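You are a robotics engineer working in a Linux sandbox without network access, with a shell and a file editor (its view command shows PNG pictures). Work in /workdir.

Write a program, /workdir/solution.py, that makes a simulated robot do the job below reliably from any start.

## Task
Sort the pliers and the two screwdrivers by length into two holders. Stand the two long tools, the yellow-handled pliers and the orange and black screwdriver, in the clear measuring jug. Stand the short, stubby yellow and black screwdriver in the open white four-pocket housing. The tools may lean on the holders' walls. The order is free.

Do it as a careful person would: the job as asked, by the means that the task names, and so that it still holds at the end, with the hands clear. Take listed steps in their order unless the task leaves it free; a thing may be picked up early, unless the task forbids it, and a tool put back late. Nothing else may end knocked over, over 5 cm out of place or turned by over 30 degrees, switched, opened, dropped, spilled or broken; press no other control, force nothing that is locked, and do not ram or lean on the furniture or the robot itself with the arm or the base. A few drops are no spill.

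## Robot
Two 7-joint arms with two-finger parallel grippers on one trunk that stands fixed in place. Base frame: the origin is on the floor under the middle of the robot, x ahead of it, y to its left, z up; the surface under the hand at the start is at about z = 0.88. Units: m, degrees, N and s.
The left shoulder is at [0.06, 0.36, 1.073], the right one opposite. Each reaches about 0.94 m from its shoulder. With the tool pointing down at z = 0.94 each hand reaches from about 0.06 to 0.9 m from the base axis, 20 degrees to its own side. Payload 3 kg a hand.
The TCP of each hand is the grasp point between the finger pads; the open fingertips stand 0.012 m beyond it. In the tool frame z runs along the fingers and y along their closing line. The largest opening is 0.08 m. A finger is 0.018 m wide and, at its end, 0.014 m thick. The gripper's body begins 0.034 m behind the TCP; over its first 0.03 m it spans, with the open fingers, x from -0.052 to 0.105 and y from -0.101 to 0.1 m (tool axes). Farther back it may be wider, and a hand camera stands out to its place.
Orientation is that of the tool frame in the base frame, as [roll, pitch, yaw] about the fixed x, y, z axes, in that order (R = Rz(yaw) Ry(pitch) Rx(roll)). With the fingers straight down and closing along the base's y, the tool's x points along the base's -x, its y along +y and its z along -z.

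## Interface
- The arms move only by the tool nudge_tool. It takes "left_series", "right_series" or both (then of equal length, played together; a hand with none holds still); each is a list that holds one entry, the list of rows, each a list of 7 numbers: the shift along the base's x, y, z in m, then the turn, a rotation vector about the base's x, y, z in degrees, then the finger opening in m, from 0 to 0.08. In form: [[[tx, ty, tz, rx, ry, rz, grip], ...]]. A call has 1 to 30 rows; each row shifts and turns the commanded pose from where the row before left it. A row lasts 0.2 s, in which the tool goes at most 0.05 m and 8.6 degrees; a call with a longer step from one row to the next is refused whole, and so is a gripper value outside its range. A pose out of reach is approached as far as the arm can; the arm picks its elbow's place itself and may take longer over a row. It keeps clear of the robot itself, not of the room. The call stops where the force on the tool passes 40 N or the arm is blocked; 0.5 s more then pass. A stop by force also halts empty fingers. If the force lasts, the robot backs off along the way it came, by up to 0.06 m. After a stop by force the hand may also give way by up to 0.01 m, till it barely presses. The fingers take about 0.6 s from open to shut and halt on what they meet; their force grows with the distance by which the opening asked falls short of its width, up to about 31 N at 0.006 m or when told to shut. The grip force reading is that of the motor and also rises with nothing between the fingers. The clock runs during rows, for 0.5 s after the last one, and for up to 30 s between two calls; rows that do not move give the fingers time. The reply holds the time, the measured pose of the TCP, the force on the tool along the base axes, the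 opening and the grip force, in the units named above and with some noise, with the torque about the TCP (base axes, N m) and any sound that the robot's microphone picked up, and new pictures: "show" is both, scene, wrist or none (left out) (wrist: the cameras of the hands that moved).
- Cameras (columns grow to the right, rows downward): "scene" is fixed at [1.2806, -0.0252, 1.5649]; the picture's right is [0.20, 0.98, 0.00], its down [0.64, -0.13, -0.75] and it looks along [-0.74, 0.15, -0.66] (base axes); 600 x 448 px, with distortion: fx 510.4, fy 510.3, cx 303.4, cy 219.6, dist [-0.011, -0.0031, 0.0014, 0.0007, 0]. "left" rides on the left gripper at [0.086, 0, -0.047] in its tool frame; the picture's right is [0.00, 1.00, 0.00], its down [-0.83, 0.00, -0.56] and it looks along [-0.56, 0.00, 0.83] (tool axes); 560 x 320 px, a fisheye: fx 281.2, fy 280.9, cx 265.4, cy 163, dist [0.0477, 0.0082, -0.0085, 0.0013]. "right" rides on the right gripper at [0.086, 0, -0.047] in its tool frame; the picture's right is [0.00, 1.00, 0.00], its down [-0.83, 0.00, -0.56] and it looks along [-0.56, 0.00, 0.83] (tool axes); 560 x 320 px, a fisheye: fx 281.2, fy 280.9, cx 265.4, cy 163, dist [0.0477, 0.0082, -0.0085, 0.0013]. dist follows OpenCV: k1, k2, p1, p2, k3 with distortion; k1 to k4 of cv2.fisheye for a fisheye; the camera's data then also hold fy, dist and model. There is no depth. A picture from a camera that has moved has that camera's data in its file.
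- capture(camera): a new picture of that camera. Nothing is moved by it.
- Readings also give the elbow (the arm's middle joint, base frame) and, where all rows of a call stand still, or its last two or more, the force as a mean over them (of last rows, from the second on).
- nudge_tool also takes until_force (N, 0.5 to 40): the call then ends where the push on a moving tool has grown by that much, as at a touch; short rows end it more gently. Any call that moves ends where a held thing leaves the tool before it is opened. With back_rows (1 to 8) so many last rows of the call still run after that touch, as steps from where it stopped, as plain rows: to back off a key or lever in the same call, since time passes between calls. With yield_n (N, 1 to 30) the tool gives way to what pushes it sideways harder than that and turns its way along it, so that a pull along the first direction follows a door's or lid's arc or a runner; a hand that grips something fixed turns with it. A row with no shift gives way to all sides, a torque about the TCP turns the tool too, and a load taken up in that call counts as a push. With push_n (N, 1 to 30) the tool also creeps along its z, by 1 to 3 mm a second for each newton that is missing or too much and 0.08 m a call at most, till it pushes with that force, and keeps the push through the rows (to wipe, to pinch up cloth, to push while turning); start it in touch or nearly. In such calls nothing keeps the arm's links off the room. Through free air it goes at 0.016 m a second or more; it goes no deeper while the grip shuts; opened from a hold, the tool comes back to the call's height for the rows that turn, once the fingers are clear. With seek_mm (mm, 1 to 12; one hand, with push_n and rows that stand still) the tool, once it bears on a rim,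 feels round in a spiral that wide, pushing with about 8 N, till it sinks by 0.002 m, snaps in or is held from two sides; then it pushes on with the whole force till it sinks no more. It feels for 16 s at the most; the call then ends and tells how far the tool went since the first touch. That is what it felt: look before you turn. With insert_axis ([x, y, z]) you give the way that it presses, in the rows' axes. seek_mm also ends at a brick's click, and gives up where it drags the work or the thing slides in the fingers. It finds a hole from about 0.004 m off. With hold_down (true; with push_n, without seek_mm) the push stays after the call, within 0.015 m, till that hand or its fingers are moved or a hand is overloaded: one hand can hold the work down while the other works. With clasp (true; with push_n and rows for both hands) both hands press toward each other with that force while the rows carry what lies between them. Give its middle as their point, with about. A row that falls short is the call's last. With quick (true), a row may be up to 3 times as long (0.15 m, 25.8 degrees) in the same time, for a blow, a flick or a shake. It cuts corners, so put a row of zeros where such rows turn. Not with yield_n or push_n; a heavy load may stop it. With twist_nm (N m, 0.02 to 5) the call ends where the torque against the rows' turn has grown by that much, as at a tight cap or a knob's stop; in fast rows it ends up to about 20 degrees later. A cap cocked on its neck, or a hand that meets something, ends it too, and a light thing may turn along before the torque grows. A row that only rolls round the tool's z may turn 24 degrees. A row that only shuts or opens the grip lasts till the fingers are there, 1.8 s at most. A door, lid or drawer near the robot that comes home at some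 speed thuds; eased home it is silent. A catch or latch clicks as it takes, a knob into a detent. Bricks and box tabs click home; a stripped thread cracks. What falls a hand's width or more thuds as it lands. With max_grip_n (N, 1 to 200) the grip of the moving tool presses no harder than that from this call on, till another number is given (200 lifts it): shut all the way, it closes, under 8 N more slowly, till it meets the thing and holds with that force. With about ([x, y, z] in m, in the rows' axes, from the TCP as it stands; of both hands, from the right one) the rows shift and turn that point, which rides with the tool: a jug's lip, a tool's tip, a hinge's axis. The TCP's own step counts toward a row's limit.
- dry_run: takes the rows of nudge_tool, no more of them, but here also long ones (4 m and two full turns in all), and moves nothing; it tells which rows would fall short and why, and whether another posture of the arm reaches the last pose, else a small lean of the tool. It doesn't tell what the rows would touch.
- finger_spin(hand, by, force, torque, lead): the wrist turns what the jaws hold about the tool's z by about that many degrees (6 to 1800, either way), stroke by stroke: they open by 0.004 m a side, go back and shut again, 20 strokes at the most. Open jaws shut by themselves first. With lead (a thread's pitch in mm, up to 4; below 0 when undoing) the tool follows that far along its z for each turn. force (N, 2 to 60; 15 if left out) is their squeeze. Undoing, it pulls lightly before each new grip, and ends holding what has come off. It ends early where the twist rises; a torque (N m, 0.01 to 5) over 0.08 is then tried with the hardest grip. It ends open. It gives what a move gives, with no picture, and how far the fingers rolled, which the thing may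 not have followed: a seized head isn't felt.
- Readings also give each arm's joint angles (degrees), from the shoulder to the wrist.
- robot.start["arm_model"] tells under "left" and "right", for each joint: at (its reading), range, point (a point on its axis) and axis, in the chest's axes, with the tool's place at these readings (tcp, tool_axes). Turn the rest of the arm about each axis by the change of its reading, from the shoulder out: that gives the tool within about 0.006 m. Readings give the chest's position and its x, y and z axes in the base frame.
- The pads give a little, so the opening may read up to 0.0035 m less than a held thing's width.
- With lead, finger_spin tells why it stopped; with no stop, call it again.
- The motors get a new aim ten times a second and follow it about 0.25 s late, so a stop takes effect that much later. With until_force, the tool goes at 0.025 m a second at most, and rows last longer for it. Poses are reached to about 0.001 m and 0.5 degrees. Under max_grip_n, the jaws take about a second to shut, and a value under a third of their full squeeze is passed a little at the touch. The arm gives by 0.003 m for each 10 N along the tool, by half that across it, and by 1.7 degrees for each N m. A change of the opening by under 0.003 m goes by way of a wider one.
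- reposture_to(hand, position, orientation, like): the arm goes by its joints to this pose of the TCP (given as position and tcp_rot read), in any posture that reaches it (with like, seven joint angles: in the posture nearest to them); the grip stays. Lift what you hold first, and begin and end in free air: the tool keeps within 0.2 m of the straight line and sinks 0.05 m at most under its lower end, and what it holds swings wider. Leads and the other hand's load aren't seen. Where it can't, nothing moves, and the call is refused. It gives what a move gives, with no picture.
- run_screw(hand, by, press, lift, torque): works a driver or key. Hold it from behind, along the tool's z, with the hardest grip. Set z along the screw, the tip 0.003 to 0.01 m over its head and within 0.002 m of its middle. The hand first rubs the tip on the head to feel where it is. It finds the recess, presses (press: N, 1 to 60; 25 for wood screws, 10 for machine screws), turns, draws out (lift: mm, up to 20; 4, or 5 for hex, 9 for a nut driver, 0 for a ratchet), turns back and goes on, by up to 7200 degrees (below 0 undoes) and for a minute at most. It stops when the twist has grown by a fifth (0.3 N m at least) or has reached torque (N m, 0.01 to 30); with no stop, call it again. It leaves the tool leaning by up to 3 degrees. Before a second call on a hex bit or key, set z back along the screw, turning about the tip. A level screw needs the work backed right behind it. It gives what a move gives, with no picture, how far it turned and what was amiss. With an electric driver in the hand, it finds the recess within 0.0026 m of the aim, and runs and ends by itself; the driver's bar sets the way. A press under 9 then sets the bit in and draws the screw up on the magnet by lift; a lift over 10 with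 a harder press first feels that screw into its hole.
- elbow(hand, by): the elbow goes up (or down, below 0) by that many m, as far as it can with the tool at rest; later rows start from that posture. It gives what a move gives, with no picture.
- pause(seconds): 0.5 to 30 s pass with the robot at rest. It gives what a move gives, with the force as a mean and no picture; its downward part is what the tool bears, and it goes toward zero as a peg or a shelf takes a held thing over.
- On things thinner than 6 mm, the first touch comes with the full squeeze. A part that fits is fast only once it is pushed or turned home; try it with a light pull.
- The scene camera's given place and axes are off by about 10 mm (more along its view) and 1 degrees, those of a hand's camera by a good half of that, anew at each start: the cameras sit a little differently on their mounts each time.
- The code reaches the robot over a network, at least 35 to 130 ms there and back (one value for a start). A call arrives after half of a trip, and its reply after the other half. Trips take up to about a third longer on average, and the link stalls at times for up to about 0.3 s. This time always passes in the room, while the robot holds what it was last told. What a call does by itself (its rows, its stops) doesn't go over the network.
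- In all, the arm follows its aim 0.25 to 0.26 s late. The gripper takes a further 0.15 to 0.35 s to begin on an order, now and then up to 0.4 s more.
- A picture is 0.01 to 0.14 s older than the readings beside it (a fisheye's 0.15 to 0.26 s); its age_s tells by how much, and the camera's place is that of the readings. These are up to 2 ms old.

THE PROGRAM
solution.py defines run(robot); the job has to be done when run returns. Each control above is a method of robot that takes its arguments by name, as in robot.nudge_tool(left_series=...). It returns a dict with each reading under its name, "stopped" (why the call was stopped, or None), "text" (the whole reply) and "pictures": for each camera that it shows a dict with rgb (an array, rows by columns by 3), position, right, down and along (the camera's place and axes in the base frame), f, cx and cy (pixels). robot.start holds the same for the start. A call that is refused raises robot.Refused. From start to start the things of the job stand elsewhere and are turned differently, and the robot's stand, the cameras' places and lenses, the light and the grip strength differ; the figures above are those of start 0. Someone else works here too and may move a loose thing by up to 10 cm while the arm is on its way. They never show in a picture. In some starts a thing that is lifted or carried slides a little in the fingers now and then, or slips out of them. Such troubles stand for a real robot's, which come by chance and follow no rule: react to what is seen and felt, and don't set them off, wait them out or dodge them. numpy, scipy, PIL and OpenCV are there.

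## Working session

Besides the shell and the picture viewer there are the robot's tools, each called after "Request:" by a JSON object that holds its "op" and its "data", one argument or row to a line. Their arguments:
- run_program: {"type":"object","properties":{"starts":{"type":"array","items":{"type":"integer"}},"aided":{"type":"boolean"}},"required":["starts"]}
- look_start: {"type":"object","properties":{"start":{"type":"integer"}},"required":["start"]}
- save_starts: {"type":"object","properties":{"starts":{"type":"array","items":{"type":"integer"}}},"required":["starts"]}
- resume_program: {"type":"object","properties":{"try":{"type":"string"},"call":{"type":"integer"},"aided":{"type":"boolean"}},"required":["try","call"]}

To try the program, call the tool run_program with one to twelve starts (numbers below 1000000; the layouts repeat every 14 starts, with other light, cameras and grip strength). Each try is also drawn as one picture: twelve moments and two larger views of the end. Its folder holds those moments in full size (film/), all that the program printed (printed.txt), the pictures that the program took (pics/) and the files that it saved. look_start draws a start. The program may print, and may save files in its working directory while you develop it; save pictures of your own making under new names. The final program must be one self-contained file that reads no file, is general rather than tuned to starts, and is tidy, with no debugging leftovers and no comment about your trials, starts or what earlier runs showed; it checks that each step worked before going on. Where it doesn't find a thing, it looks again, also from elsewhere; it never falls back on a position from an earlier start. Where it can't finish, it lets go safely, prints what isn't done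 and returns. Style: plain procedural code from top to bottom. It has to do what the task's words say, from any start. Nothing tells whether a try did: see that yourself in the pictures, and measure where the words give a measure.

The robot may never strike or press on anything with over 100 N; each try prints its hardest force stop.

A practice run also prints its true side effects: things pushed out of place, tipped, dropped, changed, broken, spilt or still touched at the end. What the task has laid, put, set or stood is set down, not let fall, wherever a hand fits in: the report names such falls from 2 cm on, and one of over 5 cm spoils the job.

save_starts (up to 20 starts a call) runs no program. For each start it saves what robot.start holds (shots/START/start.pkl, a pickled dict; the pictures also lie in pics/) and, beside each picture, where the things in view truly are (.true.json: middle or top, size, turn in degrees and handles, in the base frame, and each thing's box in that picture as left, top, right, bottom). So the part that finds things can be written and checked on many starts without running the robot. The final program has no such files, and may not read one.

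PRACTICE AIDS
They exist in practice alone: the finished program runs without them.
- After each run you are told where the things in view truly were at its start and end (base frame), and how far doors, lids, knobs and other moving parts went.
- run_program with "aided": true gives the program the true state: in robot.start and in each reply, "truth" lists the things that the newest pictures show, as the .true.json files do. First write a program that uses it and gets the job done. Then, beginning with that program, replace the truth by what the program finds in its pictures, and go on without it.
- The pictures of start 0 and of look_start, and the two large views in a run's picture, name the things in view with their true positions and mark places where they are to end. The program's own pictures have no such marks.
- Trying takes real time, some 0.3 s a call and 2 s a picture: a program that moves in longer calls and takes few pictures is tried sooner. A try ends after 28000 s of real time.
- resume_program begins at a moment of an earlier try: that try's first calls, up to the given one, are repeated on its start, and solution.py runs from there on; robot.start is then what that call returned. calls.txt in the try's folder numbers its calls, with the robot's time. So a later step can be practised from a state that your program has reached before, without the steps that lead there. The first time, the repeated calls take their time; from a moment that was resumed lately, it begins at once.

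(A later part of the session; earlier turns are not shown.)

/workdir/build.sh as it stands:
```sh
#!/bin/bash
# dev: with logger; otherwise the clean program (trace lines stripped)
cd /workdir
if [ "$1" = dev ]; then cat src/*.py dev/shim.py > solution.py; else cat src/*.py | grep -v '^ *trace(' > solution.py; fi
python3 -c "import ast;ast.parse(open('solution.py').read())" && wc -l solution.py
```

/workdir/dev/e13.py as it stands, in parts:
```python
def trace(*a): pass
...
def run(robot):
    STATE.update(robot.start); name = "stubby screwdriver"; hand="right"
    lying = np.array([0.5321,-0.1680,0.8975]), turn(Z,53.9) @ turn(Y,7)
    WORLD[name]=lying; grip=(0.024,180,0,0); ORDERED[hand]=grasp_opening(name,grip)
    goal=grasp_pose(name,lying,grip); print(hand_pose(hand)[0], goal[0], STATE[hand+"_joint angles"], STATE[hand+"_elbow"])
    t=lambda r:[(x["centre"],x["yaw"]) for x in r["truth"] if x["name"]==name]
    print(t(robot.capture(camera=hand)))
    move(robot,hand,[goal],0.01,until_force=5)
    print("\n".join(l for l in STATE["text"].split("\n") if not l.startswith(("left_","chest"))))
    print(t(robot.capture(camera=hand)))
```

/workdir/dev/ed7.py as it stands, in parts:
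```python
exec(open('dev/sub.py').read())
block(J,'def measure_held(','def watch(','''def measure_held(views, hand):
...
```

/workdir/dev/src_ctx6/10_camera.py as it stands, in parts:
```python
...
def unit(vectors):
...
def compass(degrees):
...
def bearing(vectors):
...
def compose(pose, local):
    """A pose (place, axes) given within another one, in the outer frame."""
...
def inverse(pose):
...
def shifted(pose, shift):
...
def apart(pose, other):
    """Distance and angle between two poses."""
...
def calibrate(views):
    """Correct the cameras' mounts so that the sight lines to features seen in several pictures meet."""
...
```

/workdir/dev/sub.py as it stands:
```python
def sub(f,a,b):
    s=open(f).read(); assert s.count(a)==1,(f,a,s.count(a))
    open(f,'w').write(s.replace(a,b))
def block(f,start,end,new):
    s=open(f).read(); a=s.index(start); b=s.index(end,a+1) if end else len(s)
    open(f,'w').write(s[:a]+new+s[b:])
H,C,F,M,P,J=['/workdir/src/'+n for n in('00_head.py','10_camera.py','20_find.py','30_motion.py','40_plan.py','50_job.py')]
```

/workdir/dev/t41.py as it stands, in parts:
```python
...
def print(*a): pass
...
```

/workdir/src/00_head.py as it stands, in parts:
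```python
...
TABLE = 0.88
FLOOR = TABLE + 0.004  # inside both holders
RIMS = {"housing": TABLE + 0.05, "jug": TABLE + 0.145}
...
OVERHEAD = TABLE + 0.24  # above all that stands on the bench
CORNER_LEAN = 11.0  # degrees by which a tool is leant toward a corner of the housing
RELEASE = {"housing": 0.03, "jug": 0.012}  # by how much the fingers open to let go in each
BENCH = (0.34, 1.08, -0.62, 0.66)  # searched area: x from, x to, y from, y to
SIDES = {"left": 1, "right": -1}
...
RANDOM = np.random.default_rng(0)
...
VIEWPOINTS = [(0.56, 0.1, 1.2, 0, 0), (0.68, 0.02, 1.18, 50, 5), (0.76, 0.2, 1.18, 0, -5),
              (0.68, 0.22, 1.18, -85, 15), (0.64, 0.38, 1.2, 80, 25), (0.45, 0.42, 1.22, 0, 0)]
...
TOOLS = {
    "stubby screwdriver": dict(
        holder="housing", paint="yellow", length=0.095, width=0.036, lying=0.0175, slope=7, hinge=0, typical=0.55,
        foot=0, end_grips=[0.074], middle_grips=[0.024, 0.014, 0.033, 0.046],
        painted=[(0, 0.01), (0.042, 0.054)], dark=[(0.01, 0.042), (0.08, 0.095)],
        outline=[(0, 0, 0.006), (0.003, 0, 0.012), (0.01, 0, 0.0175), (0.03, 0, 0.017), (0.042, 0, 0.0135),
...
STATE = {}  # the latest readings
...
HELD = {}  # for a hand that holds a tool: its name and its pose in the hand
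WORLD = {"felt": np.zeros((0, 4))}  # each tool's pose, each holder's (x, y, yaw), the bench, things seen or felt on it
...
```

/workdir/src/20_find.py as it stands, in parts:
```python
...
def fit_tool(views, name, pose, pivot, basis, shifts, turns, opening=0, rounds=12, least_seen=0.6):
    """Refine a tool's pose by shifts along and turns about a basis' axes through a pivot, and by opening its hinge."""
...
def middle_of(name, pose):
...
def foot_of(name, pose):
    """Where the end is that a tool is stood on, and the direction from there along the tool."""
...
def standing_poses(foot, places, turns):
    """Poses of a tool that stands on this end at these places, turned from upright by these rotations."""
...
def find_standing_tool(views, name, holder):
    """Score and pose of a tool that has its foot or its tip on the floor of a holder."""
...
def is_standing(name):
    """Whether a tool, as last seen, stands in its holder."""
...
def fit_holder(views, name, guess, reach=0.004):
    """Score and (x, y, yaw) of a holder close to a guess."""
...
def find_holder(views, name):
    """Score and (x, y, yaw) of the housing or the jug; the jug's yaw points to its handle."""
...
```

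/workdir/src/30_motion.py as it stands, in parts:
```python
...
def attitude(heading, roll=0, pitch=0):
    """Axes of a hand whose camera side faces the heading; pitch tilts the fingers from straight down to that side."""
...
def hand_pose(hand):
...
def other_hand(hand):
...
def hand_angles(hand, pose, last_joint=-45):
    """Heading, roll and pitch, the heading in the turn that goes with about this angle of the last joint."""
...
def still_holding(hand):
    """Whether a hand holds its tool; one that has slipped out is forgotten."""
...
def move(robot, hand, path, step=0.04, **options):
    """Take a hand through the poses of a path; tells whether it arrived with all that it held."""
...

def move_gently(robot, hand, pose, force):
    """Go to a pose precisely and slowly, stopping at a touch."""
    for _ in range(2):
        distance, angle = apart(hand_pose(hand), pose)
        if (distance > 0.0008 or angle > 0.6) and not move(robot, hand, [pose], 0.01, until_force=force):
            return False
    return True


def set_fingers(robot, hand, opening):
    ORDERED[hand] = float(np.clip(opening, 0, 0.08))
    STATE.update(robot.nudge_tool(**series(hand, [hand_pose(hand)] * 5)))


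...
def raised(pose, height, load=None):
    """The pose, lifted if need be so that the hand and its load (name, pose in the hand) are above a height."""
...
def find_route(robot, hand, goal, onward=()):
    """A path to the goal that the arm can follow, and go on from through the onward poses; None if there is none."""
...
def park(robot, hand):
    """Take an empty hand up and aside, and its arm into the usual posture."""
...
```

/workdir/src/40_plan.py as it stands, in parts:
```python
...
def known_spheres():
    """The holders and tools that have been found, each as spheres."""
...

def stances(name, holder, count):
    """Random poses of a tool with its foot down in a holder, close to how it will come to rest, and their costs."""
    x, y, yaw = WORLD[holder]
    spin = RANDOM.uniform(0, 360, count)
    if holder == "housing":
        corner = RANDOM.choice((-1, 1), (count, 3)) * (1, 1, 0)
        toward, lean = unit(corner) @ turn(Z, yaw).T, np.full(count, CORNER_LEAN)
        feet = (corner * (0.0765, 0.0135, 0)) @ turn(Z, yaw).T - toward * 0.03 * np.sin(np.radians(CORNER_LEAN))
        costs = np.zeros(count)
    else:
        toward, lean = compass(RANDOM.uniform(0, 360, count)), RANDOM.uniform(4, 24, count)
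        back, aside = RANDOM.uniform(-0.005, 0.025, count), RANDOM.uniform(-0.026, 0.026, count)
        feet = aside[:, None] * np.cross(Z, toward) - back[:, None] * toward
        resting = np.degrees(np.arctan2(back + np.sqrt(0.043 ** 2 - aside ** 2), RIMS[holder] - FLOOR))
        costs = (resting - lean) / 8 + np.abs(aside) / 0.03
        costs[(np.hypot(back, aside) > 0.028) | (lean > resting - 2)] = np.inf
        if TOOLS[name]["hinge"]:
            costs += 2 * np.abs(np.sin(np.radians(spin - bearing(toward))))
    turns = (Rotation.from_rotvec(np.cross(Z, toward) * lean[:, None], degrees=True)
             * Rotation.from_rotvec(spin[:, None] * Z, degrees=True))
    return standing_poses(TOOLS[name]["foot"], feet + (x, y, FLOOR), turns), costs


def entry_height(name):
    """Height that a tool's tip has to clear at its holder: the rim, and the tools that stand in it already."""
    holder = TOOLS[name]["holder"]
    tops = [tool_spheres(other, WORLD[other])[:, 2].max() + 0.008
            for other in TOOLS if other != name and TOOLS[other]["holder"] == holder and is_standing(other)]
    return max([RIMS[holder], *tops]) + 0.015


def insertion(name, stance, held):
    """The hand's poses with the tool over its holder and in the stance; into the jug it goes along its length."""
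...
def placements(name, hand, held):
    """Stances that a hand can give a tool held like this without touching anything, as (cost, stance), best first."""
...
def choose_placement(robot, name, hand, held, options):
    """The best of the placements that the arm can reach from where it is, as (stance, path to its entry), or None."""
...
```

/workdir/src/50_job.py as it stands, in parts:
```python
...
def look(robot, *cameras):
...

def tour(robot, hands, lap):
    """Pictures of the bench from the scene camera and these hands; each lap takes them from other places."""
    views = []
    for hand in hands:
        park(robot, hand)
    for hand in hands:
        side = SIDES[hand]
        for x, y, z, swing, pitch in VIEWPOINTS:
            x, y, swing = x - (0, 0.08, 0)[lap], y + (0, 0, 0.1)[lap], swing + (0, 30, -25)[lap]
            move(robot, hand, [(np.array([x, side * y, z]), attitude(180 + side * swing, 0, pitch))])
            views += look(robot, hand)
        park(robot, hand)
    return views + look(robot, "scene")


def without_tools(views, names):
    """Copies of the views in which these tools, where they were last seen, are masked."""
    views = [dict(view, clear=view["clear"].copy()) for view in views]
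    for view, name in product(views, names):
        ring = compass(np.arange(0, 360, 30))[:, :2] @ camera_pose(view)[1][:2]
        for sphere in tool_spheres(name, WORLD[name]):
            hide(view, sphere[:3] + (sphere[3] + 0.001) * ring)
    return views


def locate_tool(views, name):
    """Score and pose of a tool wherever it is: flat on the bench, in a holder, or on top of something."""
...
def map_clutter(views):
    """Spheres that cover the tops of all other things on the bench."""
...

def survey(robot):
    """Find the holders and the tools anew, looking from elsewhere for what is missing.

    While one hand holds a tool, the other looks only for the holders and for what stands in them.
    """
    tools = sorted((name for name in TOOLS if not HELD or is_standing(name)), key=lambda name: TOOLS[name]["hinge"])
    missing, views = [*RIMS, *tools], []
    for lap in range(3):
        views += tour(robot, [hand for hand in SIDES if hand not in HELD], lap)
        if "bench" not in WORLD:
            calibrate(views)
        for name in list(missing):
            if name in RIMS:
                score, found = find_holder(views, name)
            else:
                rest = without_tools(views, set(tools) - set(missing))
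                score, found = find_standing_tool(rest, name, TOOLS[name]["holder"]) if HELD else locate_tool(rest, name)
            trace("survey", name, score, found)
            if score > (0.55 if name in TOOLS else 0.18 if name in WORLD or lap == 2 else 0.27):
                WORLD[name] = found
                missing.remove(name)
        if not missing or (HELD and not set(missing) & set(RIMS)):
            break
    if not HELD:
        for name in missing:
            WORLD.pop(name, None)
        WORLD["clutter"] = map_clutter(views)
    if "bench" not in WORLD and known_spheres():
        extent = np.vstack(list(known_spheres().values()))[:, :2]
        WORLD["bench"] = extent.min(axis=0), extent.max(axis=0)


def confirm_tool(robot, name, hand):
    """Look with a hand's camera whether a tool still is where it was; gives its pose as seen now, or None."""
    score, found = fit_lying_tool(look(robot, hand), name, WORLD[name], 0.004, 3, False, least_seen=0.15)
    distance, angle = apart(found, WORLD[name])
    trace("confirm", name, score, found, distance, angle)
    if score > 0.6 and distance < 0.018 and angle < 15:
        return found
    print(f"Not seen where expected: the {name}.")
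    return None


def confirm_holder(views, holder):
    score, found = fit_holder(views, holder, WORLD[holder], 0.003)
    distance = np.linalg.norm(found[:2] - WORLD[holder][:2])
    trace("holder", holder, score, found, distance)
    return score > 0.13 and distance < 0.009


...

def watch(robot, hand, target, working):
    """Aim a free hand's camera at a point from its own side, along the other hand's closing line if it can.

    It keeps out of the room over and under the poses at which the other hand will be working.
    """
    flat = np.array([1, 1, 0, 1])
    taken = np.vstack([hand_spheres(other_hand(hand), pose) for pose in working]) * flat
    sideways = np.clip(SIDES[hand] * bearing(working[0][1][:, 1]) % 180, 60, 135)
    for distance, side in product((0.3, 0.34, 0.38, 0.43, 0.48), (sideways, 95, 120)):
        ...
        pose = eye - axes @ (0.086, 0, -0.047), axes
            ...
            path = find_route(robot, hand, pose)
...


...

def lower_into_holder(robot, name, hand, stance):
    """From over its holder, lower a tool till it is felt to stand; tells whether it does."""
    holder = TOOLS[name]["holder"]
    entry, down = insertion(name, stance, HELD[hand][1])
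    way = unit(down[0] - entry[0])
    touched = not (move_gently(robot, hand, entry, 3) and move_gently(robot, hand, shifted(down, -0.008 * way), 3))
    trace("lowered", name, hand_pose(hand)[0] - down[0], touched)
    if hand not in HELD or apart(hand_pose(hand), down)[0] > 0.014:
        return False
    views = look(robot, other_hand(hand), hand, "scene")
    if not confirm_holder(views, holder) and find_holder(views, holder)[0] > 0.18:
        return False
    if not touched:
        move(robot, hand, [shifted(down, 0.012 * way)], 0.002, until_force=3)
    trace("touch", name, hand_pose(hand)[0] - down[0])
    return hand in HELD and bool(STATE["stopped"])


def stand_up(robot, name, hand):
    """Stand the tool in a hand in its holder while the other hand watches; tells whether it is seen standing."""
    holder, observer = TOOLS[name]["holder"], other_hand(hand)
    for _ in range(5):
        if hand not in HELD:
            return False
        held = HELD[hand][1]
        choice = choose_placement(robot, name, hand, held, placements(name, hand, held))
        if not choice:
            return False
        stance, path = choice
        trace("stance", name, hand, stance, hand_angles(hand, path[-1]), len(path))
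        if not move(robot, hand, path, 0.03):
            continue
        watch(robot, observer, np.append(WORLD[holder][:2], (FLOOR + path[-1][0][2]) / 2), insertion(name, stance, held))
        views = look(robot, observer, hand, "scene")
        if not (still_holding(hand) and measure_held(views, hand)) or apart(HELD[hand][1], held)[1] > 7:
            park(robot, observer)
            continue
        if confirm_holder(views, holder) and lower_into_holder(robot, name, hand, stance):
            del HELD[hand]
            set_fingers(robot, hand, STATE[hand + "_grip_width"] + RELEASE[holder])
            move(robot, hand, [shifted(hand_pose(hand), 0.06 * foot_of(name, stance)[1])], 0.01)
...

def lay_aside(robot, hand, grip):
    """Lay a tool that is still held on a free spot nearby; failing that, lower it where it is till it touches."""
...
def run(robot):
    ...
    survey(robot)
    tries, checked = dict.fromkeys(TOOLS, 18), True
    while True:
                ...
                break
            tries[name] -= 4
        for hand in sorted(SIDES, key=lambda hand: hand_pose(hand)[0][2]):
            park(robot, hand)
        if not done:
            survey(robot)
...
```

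```bash
cd /workdir && python3 - <<'E'
import glob,re,numpy as np
rows=[]
for f in glob.glob('runs/0[23][68]_*/trace.txt')+glob.glob('runs/028_*/trace.txt'):
    prev=None
    for l in open(f):
        m=re.search(r' holder (\w+) (\S+) \[.*\] (\S+)',l)
        if m:
            rows.append((f.split('/')[1],m[1],prev=='lowered',float(m[2]),float(m[3])))
        k=l.split()
        if len(k)>3 and k[3] in('lowered','held'): prev=k[3]
for h in('jug','housing'):
    for low in(False,True):
        r=[x for x in rows if x[1]==h and x[2]==low]
        s=np.array([x[3] for x in r]);d=np.array([x[4] for x in r])
        print(h,low,len(r),np.percentile(s,[0,2,10,50]).round(3),(np.percentile(d,[50,90,98,100])*1000).round(1), [(x[0],x[3],round(x[4]*1000)) for x in r if x[3]<0.13 or x[4]>0.009])
E
grep -n "" runs/039_start132/calls.txt | tail -6 | cut -c1-200; cat runs/039_start132/printed.txt | cut -c1-250
```

```text
jug False 95 [0.16  0.166 0.212 0.252] [2.3 4.8 7.7 9.5] [('036_start117', 0.2587, 10)]
jug True 93 [0.104 0.155 0.166 0.199] [2.7 5.5 6.5 7.9] [('036_start119', 0.1045, 6)]
housing False 49 [0.21  0.237 0.248 0.351] [0.7 1.3 1.6 2.2] []
housing True 49 [0.104 0.137 0.21  0.277] [0.6 1.3 1.8 1.8] [('038_start126', 0.1041, 2)]
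82:82 152.4 s dry_run
83:83 157.0 s nudge_tool
84:84 157.2 s capture
85:85 157.3 s capture
86:86 162.0 s nudge_tool
87:87 162.1 s capture
[ 0.5484 -0.1484  0.9872] [ 0.5461 -0.1488  0.8946] [4.1, 3.5, 19.6, 127.7, -2.2, 49.1, -31.2] [0.1564, -0.3283, 1.3863]
[([0.561, -0.127, 0.896], 57.0)]
time_s: 162.0
right_position: [0.5458, -0.1491, 0.8923]
right_tcp_rot: [180.0, 0.2, -126.2]
right_ft_force: [-0.1, 0.8, 0.5]
right_moment: [0.02, 0.0, -0.03]
right_grip_width: 0.0585
right_finger_force: 0.0
right_joint angles: [5.2, 13.4, 17.9, 131.5, -6.9, 35.7, -25.5]
right_elbow: [0.2085, -0.3196, 1.3588]
right joints allow a turn about the tool's z of: [150.0, -220.0]
stopped in row 11 (right hand): the force on the tool changed by as much as was asked; the commanded pose now lies on the row's line, as far along as the tool got
[([0.561, -0.127, 0.896], 57.0)]
```

```bash
cd /workdir && cp -r src dev/src_ctx7 && python3 - <<'E'
exec(open('dev/sub.py').read())
sub(H,'CORNER_LEAN = 11.0  # degrees by which a tool is leant toward a corner of the housing\n','')
block(P,'def stances(','def entry_height','''def stances(name, holder, count):
    """Random poses of a tool with its foot down in a holder, close to how it will come to rest, and their costs.

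    In the housing it stands upright in an end pocket; in the jug it leans toward the rim.
    """
    x, y, yaw = WORLD[holder]
    spin, toward = RANDOM.uniform(0, 360, count), compass(RANDOM.uniform(0, 360, count))
    if holder == "housing":
        feet = RANDOM.choice((-0.074, 0.074), (count, 1)) * compass(yaw)
        lean, costs = np.zeros(count), np.zeros(count)
    else:
        lean, back, aside = RANDOM.uniform((4, -0.005, -0.026), (24, 0.025, 0.026), (count, 3)).T
        feet = aside[:, None] * np.cross(Z, toward) - back[:, None] * toward
        resting = np.degrees(np.arctan2(back + np.sqrt(0.043 ** 2 - aside ** 2), RIMS[holder] - FLOOR))
        costs = (resting - lean) / 8 + np.abs(aside) / 0.03
        costs[(np.hypot(back, aside) > 0.028) | (lean > resting - 2)] = np.inf
        if TOOLS[name]["hinge"]:
            costs += 2 * np.abs(np.sin(np.radians(spin - bearing(toward))))
    turns = (Rotation.from_rotvec(np.cross(Z, toward) * lean[:, None], degrees=True)
             * Rotation.from_rotvec(spin[:, None] * Z, degrees=True))
    return standing_poses(TOOLS[name]["foot"], feet + (x, y, FLOOR), turns), costs


''')
block(M,'def move_gently(','def set_fingers','''def move_gently(robot, hand, pose, force):
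    """Go to a pose precisely, slowing down toward it and stopping at a touch."""
    for _ in range(2):
        (distance, angle), way = apart(hand_pose(hand), pose), unit(pose[0] - hand_pose(hand)[0])
        path = [shifted(pose, -left * way) for left in (0.009, 0.006, 0.004, 0.0025, 0.0015, 0.0007, 0) if left < distance]
        if (distance > 0.0008 or angle > 0.6) and not move(robot, hand, path or [pose], 0.01, until_force=force):
            return False
    return True


''')
block(J,'def tour(','def without_tools','''def tour(robot, lap):
    """Pictures of the bench from both hands and the scene camera; each lap takes them from other places."""
    views = []
    park_both(robot)
    for hand, side in SIDES.items():
        for x, y, z, swing, pitch in VIEWPOINTS:
            x, y, swing = x - (0, 0.08, 0)[lap], y + (0, 0, 0.1)[lap], swing + (0, 30, -25)[lap]
            move(robot, hand, [(np.array([x, side * y, z]), attitude(180 + side * swing, 0, pitch))])
            views += look(robot, hand)
        park(robot, hand)
    return views + look(robot, "scene")


''')
block(J,'def survey(','def confirm_tool','''def survey(robot):
    """Find the holders and the tools anew, looking from elsewhere for what is missing."""
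    tools = sorted(TOOLS, key=lambda name: TOOLS[name]["hinge"])
    missing, views = [*RIMS, *tools], []
    for lap in range(3):
        views += tour(robot, lap)
        if "bench" not in WORLD:
            calibrate(views)
        for name in list(missing):
            if name in RIMS:
                score, found = find_holder(views, name)
            else:
                score, found = locate_tool(without_tools(views, set(tools) - set(missing)), name)
            trace("survey", name, score, found)
            if score > (0.55 if name in TOOLS else 0.18 if name in WORLD or lap == 2 else 0.27):
                WORLD[name] = found
                missing.remove(name)
        if not missing:
            break
    for name in missing:
        print(f"Not found: the {name}.")
        WORLD.pop(name, None)
    WORLD["clutter"] = map_clutter(views)
    if "bench" not in WORLD and known_spheres():
        extent = np.vstack(list(known_spheres().values()))[:, :2]
        WORLD["bench"] = extent.min(axis=0), extent.max(axis=0)


''')
block(J,'def confirm_holder(','def watch','''def holder_in_place(views, holder):
    """Whether a holder is where it was; None if the pictures do not tell. If it is seen elsewhere, that is noted."""
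    score, found = fit_holder(views, holder, WORLD[holder], 0.003)
    trace("holder", holder, score, found, np.linalg.norm(found[:2] - WORLD[holder][:2]))
    if score > 0.13 and np.linalg.norm(found[:2] - WORLD[holder][:2]) < 0.011:
        return True
    score, found = find_holder(views, holder)
    if score < 0.18:
        return None
    print(f"Not seen where expected: the {holder}.")
    WORLD[holder] = found
    return False


def measure_held(views, hand):
    """Take note if a tool has clearly slid, or slid and pivoted, in the fingers; tells whether it was seen."""
    name, held = HELD[hand]
    pose = hand_pose(hand)
    expected = found = compose(pose, held)
    score = fit_tool(views, name, expected, *pose, (0.0007, 0.0007, 0.0007), (0, 1, 0), rounds=1)[0]
    for shift, angle, gain in ((0.003, 0, 1.1), (0.002, 3, 1.18), (0.008, 25, 1.3)):
        fit = fit_tool(views, name, expected, *pose, (shift, 0, shift), (0, angle, 0))
        trace("try", fit[0] / score, 1000 * np.linalg.norm(middle_of(name, fit[1]) - middle_of(name, expected)), apart(fit[1], expected)[1])
        if fit[0] > max(0.55, gain * score):
            score, found = fit
    distance = np.linalg.norm(middle_of(name, found) - middle_of(name, expected))
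    trace("held", name, score, found, expected, distance, apart(found, expected)[1])
    if distance > 0.004:
        print(f"Shifted in the fingers: the {name}.")
        HELD[hand] = name, compose(inverse(pose), found)
    return score > 0.55


def confirm_standing(robot, name, hand):
    """Look from three sides whether a tool that a hand has let go stands in its holder; both hands end parked."""
    holder, observer = TOOLS[name]["holder"], other_hand(hand)
    views = look(robot, observer)
    park(robot, observer)
    above = np.append(WORLD[holder][:2], TABLE + 0.34) - 0.16 * X, attitude(180)
    move(robot, hand, find_route(robot, hand, above) or [hand_pose(hand)])
    views += look(robot, hand)
    park(robot, hand)
    score, WORLD[name] = find_standing_tool(views + look(robot, "scene"), name, holder)
    trace("standing", name, score, WORLD[name], is_standing(name))
    return score > 0.55 and is_standing(name)


''')
block(J,'def lower_into_holder(','def lay_aside','''def lower_into_holder(robot, name, hand, stance):
    """From over its holder, lower a tool till it is felt to stand; tells whether it does."""
    entry, down = insertion(name, stance, HELD[hand][1])
    way = unit(down[0] - entry[0])
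    touched = not (move_gently(robot, hand, entry, 3) and move_gently(robot, hand, shifted(down, -0.008 * way), 3))
    trace("lowered", name, hand_pose(hand)[0] - down[0], touched)
    if hand not in HELD or apart(hand_pose(hand), down)[0] > 0.014:
        return False
    if holder_in_place(look(robot, other_hand(hand), hand, "scene"), TOOLS[name]["holder"]) is False:
        return False
    if not touched:
        move(robot, hand, [shifted(down, 0.012 * way)], 0.002, until_force=3)
    trace("touch", name, hand_pose(hand)[0] - down[0])
    return hand in HELD and bool(STATE["stopped"])


def bring_over_holder(robot, name, hand):
    """Carry the tool in a hand over its holder and check both with the other hand's camera; gives a stance or None."""
    holder, observer = TOOLS[name]["holder"], other_hand(hand)
    for _ in range(4):
        park(robot, observer)
        held = still_holding(hand) and HELD[hand][1]
        choice = held and choose_placement(robot, name, hand, held, placements(name, hand, held))
        if not choice:
            break
        stance, path = choice
        trace("stance", name, hand, stance, hand_angles(hand, path[-1]), len(path))
        if move(robot, hand, path, 0.03):
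            target = np.append(WORLD[holder][:2], (FLOOR + path[-1][0][2]) / 2)
            watch(robot, observer, target, insertion(name, stance, held))
            views = look(robot, observer, hand, "scene")
            if still_holding(hand) and measure_held(views, hand) and apart(HELD[hand][1], held)[1] < 7:
                in_place = holder_in_place(views, holder)
                if in_place is not None:
                    return stance if in_place else None
    return None


def stand_up(robot, name, hand):
    """Stand the tool in a hand in its holder; tells whether it is seen standing."""
    holder, stance = TOOLS[name]["holder"], bring_over_holder(robot, name, hand)
    if not stance:
        return False
    entry = insertion(name, stance, HELD[hand][1])[0]
    if not lower_into_holder(robot, name, hand, stance):
        print(f"The {name} did not go into the {holder} as expected.")
        move(robot, hand, [entry], 0.01)
        return False
    del HELD[hand]
    set_fingers(robot, hand, STATE[hand + "_grip_width"] + RELEASE[holder])
    move(robot, hand, [shifted(hand_pose(hand), 0.06 * foot_of(name, stance)[1])], 0.01)
    move(robot, hand, [raised(hand_pose(hand), OVERHEAD)])
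    return confirm_standing(robot, name, hand)


''')
sub(J,'''tries, checked = dict.fromkeys(TOOLS, 18), True''','''tries, checked = dict.fromkeys(TOOLS, 40), True''')
sub(J,'''            tries[name] -= 4
        for hand in sorted(SIDES, key=lambda hand: hand_pose(hand)[0][2]):
            park(robot, hand)
        if not done:''','''            tries[name] -= 9
        park_both(robot)
        if not done:''')
s=open(M).read()
s+='''

def park_both(robot):
    for hand in sorted(SIDES, key=lambda hand: hand_pose(hand)[0][2]):
        park(robot, hand)
'''
open(M,'w').write(s)
E
./build.sh dev; grep -n "confirm_holder\|move_aside\|CORNER" src/*.py; grep -n "" runs/038_start132/calls.txt | sed -n 80,90p | cut -c1-100
```

```text
1535 solution.py
80:80 151.9 s dry_run
81:81 152.3 s dry_run
82:82 152.4 s dry_run
83:83 157.0 s nudge_tool
84:84 157.2 s capture
85:85 161.8 s nudge_tool
86:86 161.9 s capture
87:87 163.8 s nudge_tool
88:88 165.1 s nudge_tool
89:89 165.2 s dry_run
90:90 168.9 s nudge_tool
```

```bash
cd /workdir && sed 's/move(robot,hand,\[goal\],0.01,until_force=5)/print(move_gently(robot,hand,goal,5))/' dev/e13.py > dev/e14.py && cat src/*.py dev/e14.py > solution.py
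```

```text
(no output)
```

Request:
{"op": "resume_program", "data": {
  "try": "runs/038_start132",
  "call": 84,
  "aided": true
}}

```text
start 132: the program ran to its end; ended at 163 s after 3 calls; force stops 0; side effects: none; picture: runs/040_start132/film.png
truly, at the start (base frame, m): pliers middle [0.578, -0.327, 0.888], turned 132.0 degrees; jug top [0.79, 0.108, 0.884], turned -42.0 degrees; cross screwdriver middle [0.58, 0.28, 0.895], turned 53.0 degrees; stubby screwdriver middle [0.512, -0.059, 0.896], turned 63.0 degrees; housing top [0.731, -0.113, 0.884], turned 170.0 degrees; measuring jug middle [0.801, 0.098, 0.952], turned -42.0 degrees; knurled terminal nut middle [0.804, 0.25, 0.946], turned -87.0 degrees; module housing middle [0.731, -0.113, 0.905], turned 170.0 degrees; battery module middle [0.8, 0.32, 0.913], turned -87.0 degrees; knurled terminal nut middle [0.865, -0.24, 0.946], turned -94.0 degrees; knurled terminal nut middle [0.796, 0.39, 0.946], turned -87.0 degrees; knurled terminal nut middle [0.855, -0.38, 0.946], turned -94.0 degrees; battery module middle [0.86, -0.31, 0.913], turned -94.0 degrees; reset button middle [1.018, 0.237, 1.044], slid to -0.0 (shut 0.0, open 0.003); probe switch middle [0.97, 0.215, 0.93], turned to 0.0 degrees (shut 0.0, open 90.0); emergency stop button middle [1.04, 0.18, 1.07], slid to 0.0 (shut 0.0, open 0.008)
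truly, at the end (base frame, m): pliers middle [0.578, -0.327, 0.888], turned 132.0 degrees; jug top [0.79, 0.108, 0.884], turned -42.0 degrees; cross screwdriver middle [0.58, 0.28, 0.895], turned 53.0 degrees; stubby screwdriver middle [0.561, -0.127, 0.896], turned 57.0 degrees; housing top [0.731, -0.113, 0.884], turned 170.0 degrees; module housing middle [0.731, -0.113, 0.905], turned 170.0 degrees; knurled terminal nut middle [0.865, -0.24, 0.946], turned -94.0 degrees; battery module middle [0.86, -0.31, 0.913], turned -94.0 degrees; measuring jug middle [0.801, 0.098, 0.952], turned -42.0 degrees; knurled terminal nut middle [0.855, -0.38, 0.946], turned -94.0 degrees
truly, parts that move: reset button slides from 0 (shut) to 3 (open) mm: -0 at the start, -0 to -0 on the way, -0 at the end; probe switch turns from 0 (shut) to 90 (open) degrees: 0 at the start, 0 to 0 on the way, 0 at the end; emergency stop button slides from 0 (shut) to 8 (open) mm: 0 at the start, 0 to 0 on the way, 0 at the end
[ 0.5483 -0.1483  0.9873] [ 0.5461 -0.1488  0.8946] [4.1, 3.5, 19.6, 127.7, -2.2, 49.1, -31.2] [0.1546, -0.3261, 1.3853]
[([0.561, -0.127, 0.896], 57.0)]
False
time_s: 162.8
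right_position: [0.5459, -0.1486, 0.8923]
right_tcp_rot: [180.0, 0.2, -126.3]
right_ft_force: [0.0, 0.0, 0.2]
right_moment: [0.03, -0.03, -0.02]
right_grip_width: 0.0585
right_finger_force: 0.0
right_joint angles: [5.2, 13.4, 18.0, 131.5, -6.9, 35.7, -25.4]
right_elbow: [0.2092, -0.32, 1.363]
right joints allow a turn about the tool's z of: [150.0, -220.0]
stopped in row 16 (right hand): the force on the tool changed by as much as was asked; the commanded pose now lies on the row's line, as far along as the tool got
[([0.561, -0.127, 0.896], 57.0)]
```

```bash
cd /workdir && python3 - <<'E'
exec(open('dev/sub.py').read())
block(M,'def move_gently(','def set_fingers','''def move_gently(robot, hand, pose, force):
    """Go to a pose precisely, stopping at a touch; the last part of the way is measured anew and made slowly."""
    for short, step in ((0.006, 0.01), (0, 0.0015), (0, 0.0015)):
        distance, angle = apart(hand_pose(hand), pose)
        goal = shifted(pose, min(short, distance) * unit(hand_pose(hand)[0] - pose[0]))
        if (distance > short + 0.0008 or angle > 0.6) and not move(robot, hand, [goal], step, until_force=force):
            return False
    return True


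''')
E
cat src/*.py dev/e14.py > solution.py
```

```text
(no output)
```

Request:
{"op": "resume_program", "data": {
  "try": "runs/038_start132",
  "call": 84,
  "aided": true
}}

```text
start 132: the program ran to its end; ended at 164 s after 5 calls; force stops 0; side effects: none; picture: runs/041_start132/film.png
truly, at the start (base frame, m): pliers middle [0.578, -0.327, 0.888], turned 132.0 degrees; jug top [0.79, 0.108, 0.884], turned -42.0 degrees; cross screwdriver middle [0.58, 0.28, 0.895], turned 53.0 degrees; stubby screwdriver middle [0.512, -0.059, 0.896], turned 63.0 degrees; housing top [0.731, -0.113, 0.884], turned 170.0 degrees; measuring jug middle [0.801, 0.098, 0.952], turned -42.0 degrees; knurled terminal nut middle [0.804, 0.25, 0.946], turned -87.0 degrees; module housing middle [0.731, -0.113, 0.905], turned 170.0 degrees; battery module middle [0.8, 0.32, 0.913], turned -87.0 degrees; knurled terminal nut middle [0.865, -0.24, 0.946], turned -94.0 degrees; knurled terminal nut middle [0.796, 0.39, 0.946], turned -87.0 degrees; knurled terminal nut middle [0.855, -0.38, 0.946], turned -94.0 degrees; battery module middle [0.86, -0.31, 0.913], turned -94.0 degrees; reset button middle [1.018, 0.237, 1.044], slid to -0.0 (shut 0.0, open 0.003); probe switch middle [0.97, 0.215, 0.93], turned to 0.0 degrees (shut 0.0, open 90.0); emergency stop button middle [1.04, 0.18, 1.07], slid to 0.0 (shut 0.0, open 0.008)
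truly, at the end (base frame, m): pliers middle [0.578, -0.327, 0.888], turned 132.0 degrees; jug top [0.79, 0.108, 0.884], turned -42.0 degrees; cross screwdriver middle [0.58, 0.28, 0.895], turned 53.0 degrees; stubby screwdriver middle [0.561, -0.127, 0.896], turned 57.0 degrees; housing top [0.731, -0.113, 0.884], turned 170.0 degrees; module housing middle [0.731, -0.113, 0.905], turned 170.0 degrees; knurled terminal nut middle [0.865, -0.24, 0.946], turned -94.0 degrees; battery module middle [0.86, -0.31, 0.913], turned -94.0 degrees; measuring jug middle [0.801, 0.098, 0.952], turned -42.0 degrees; knurled terminal nut middle [0.855, -0.38, 0.946], turned -94.0 degrees
truly, parts that move: reset button slides from 0 (shut) to 3 (open) mm: -0 at the start, -0 to -0 on the way, -0 at the end; probe switch turns from 0 (shut) to 90 (open) degrees: 0 at the start, 0 to 0 on the way, 0 at the end; emergency stop button slides from 0 (shut) to 8 (open) mm: 0 at the start, 0 to 0 on the way, 0 at the end
[ 0.5483 -0.1483  0.9873] [ 0.5461 -0.1488  0.8946] [4.1, 3.5, 19.6, 127.7, -2.2, 49.1, -31.2] [0.1546, -0.3261, 1.3853]
[([0.561, -0.127, 0.896], 57.0)]
True
time_s: 164.0
right_position: [0.5455, -0.149, 0.8949]
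right_tcp_rot: [-180.0, 0.2, -125.7]
right_ft_force: [-0.1, 0.1, 0.1]
right_moment: [-0.01, -0.01, 0.02]
right_grip_width: 0.0585
right_finger_force: 0.1
right_joint angles: [5.1, 13.0, 18.1, 131.6, -6.7, 36.0, -26.1]
right_elbow: [0.206, -0.3193, 1.365]
right joints allow a turn about the tool's z of: [150.0, -220.0]
[([0.561, -0.127, 0.896], 57.0)]
```

```bash
cd /workdir && ./build.sh dev && grep -n "def move_gently" -A9 solution.py && python3 -m pyflakes solution.py 2>/dev/null | head
```

```text
1535 solution.py
674:def move_gently(robot, hand, pose, force):
675-    """Go to a pose precisely, stopping at a touch; the last part of the way is measured anew and made slowly."""
676-    for short, step in ((0.006, 0.01), (0, 0.0015), (0, 0.0015)):
677-        distance, angle = apart(hand_pose(hand), pose)
678-        goal = shifted(pose, min(short, distance) * unit(hand_pose(hand)[0] - pose[0]))
679-        if (distance > short + 0.0008 or angle > 0.6) and not move(robot, hand, [goal], step, until_force=force):
680-            return False
681-    return True
682-
683-
```

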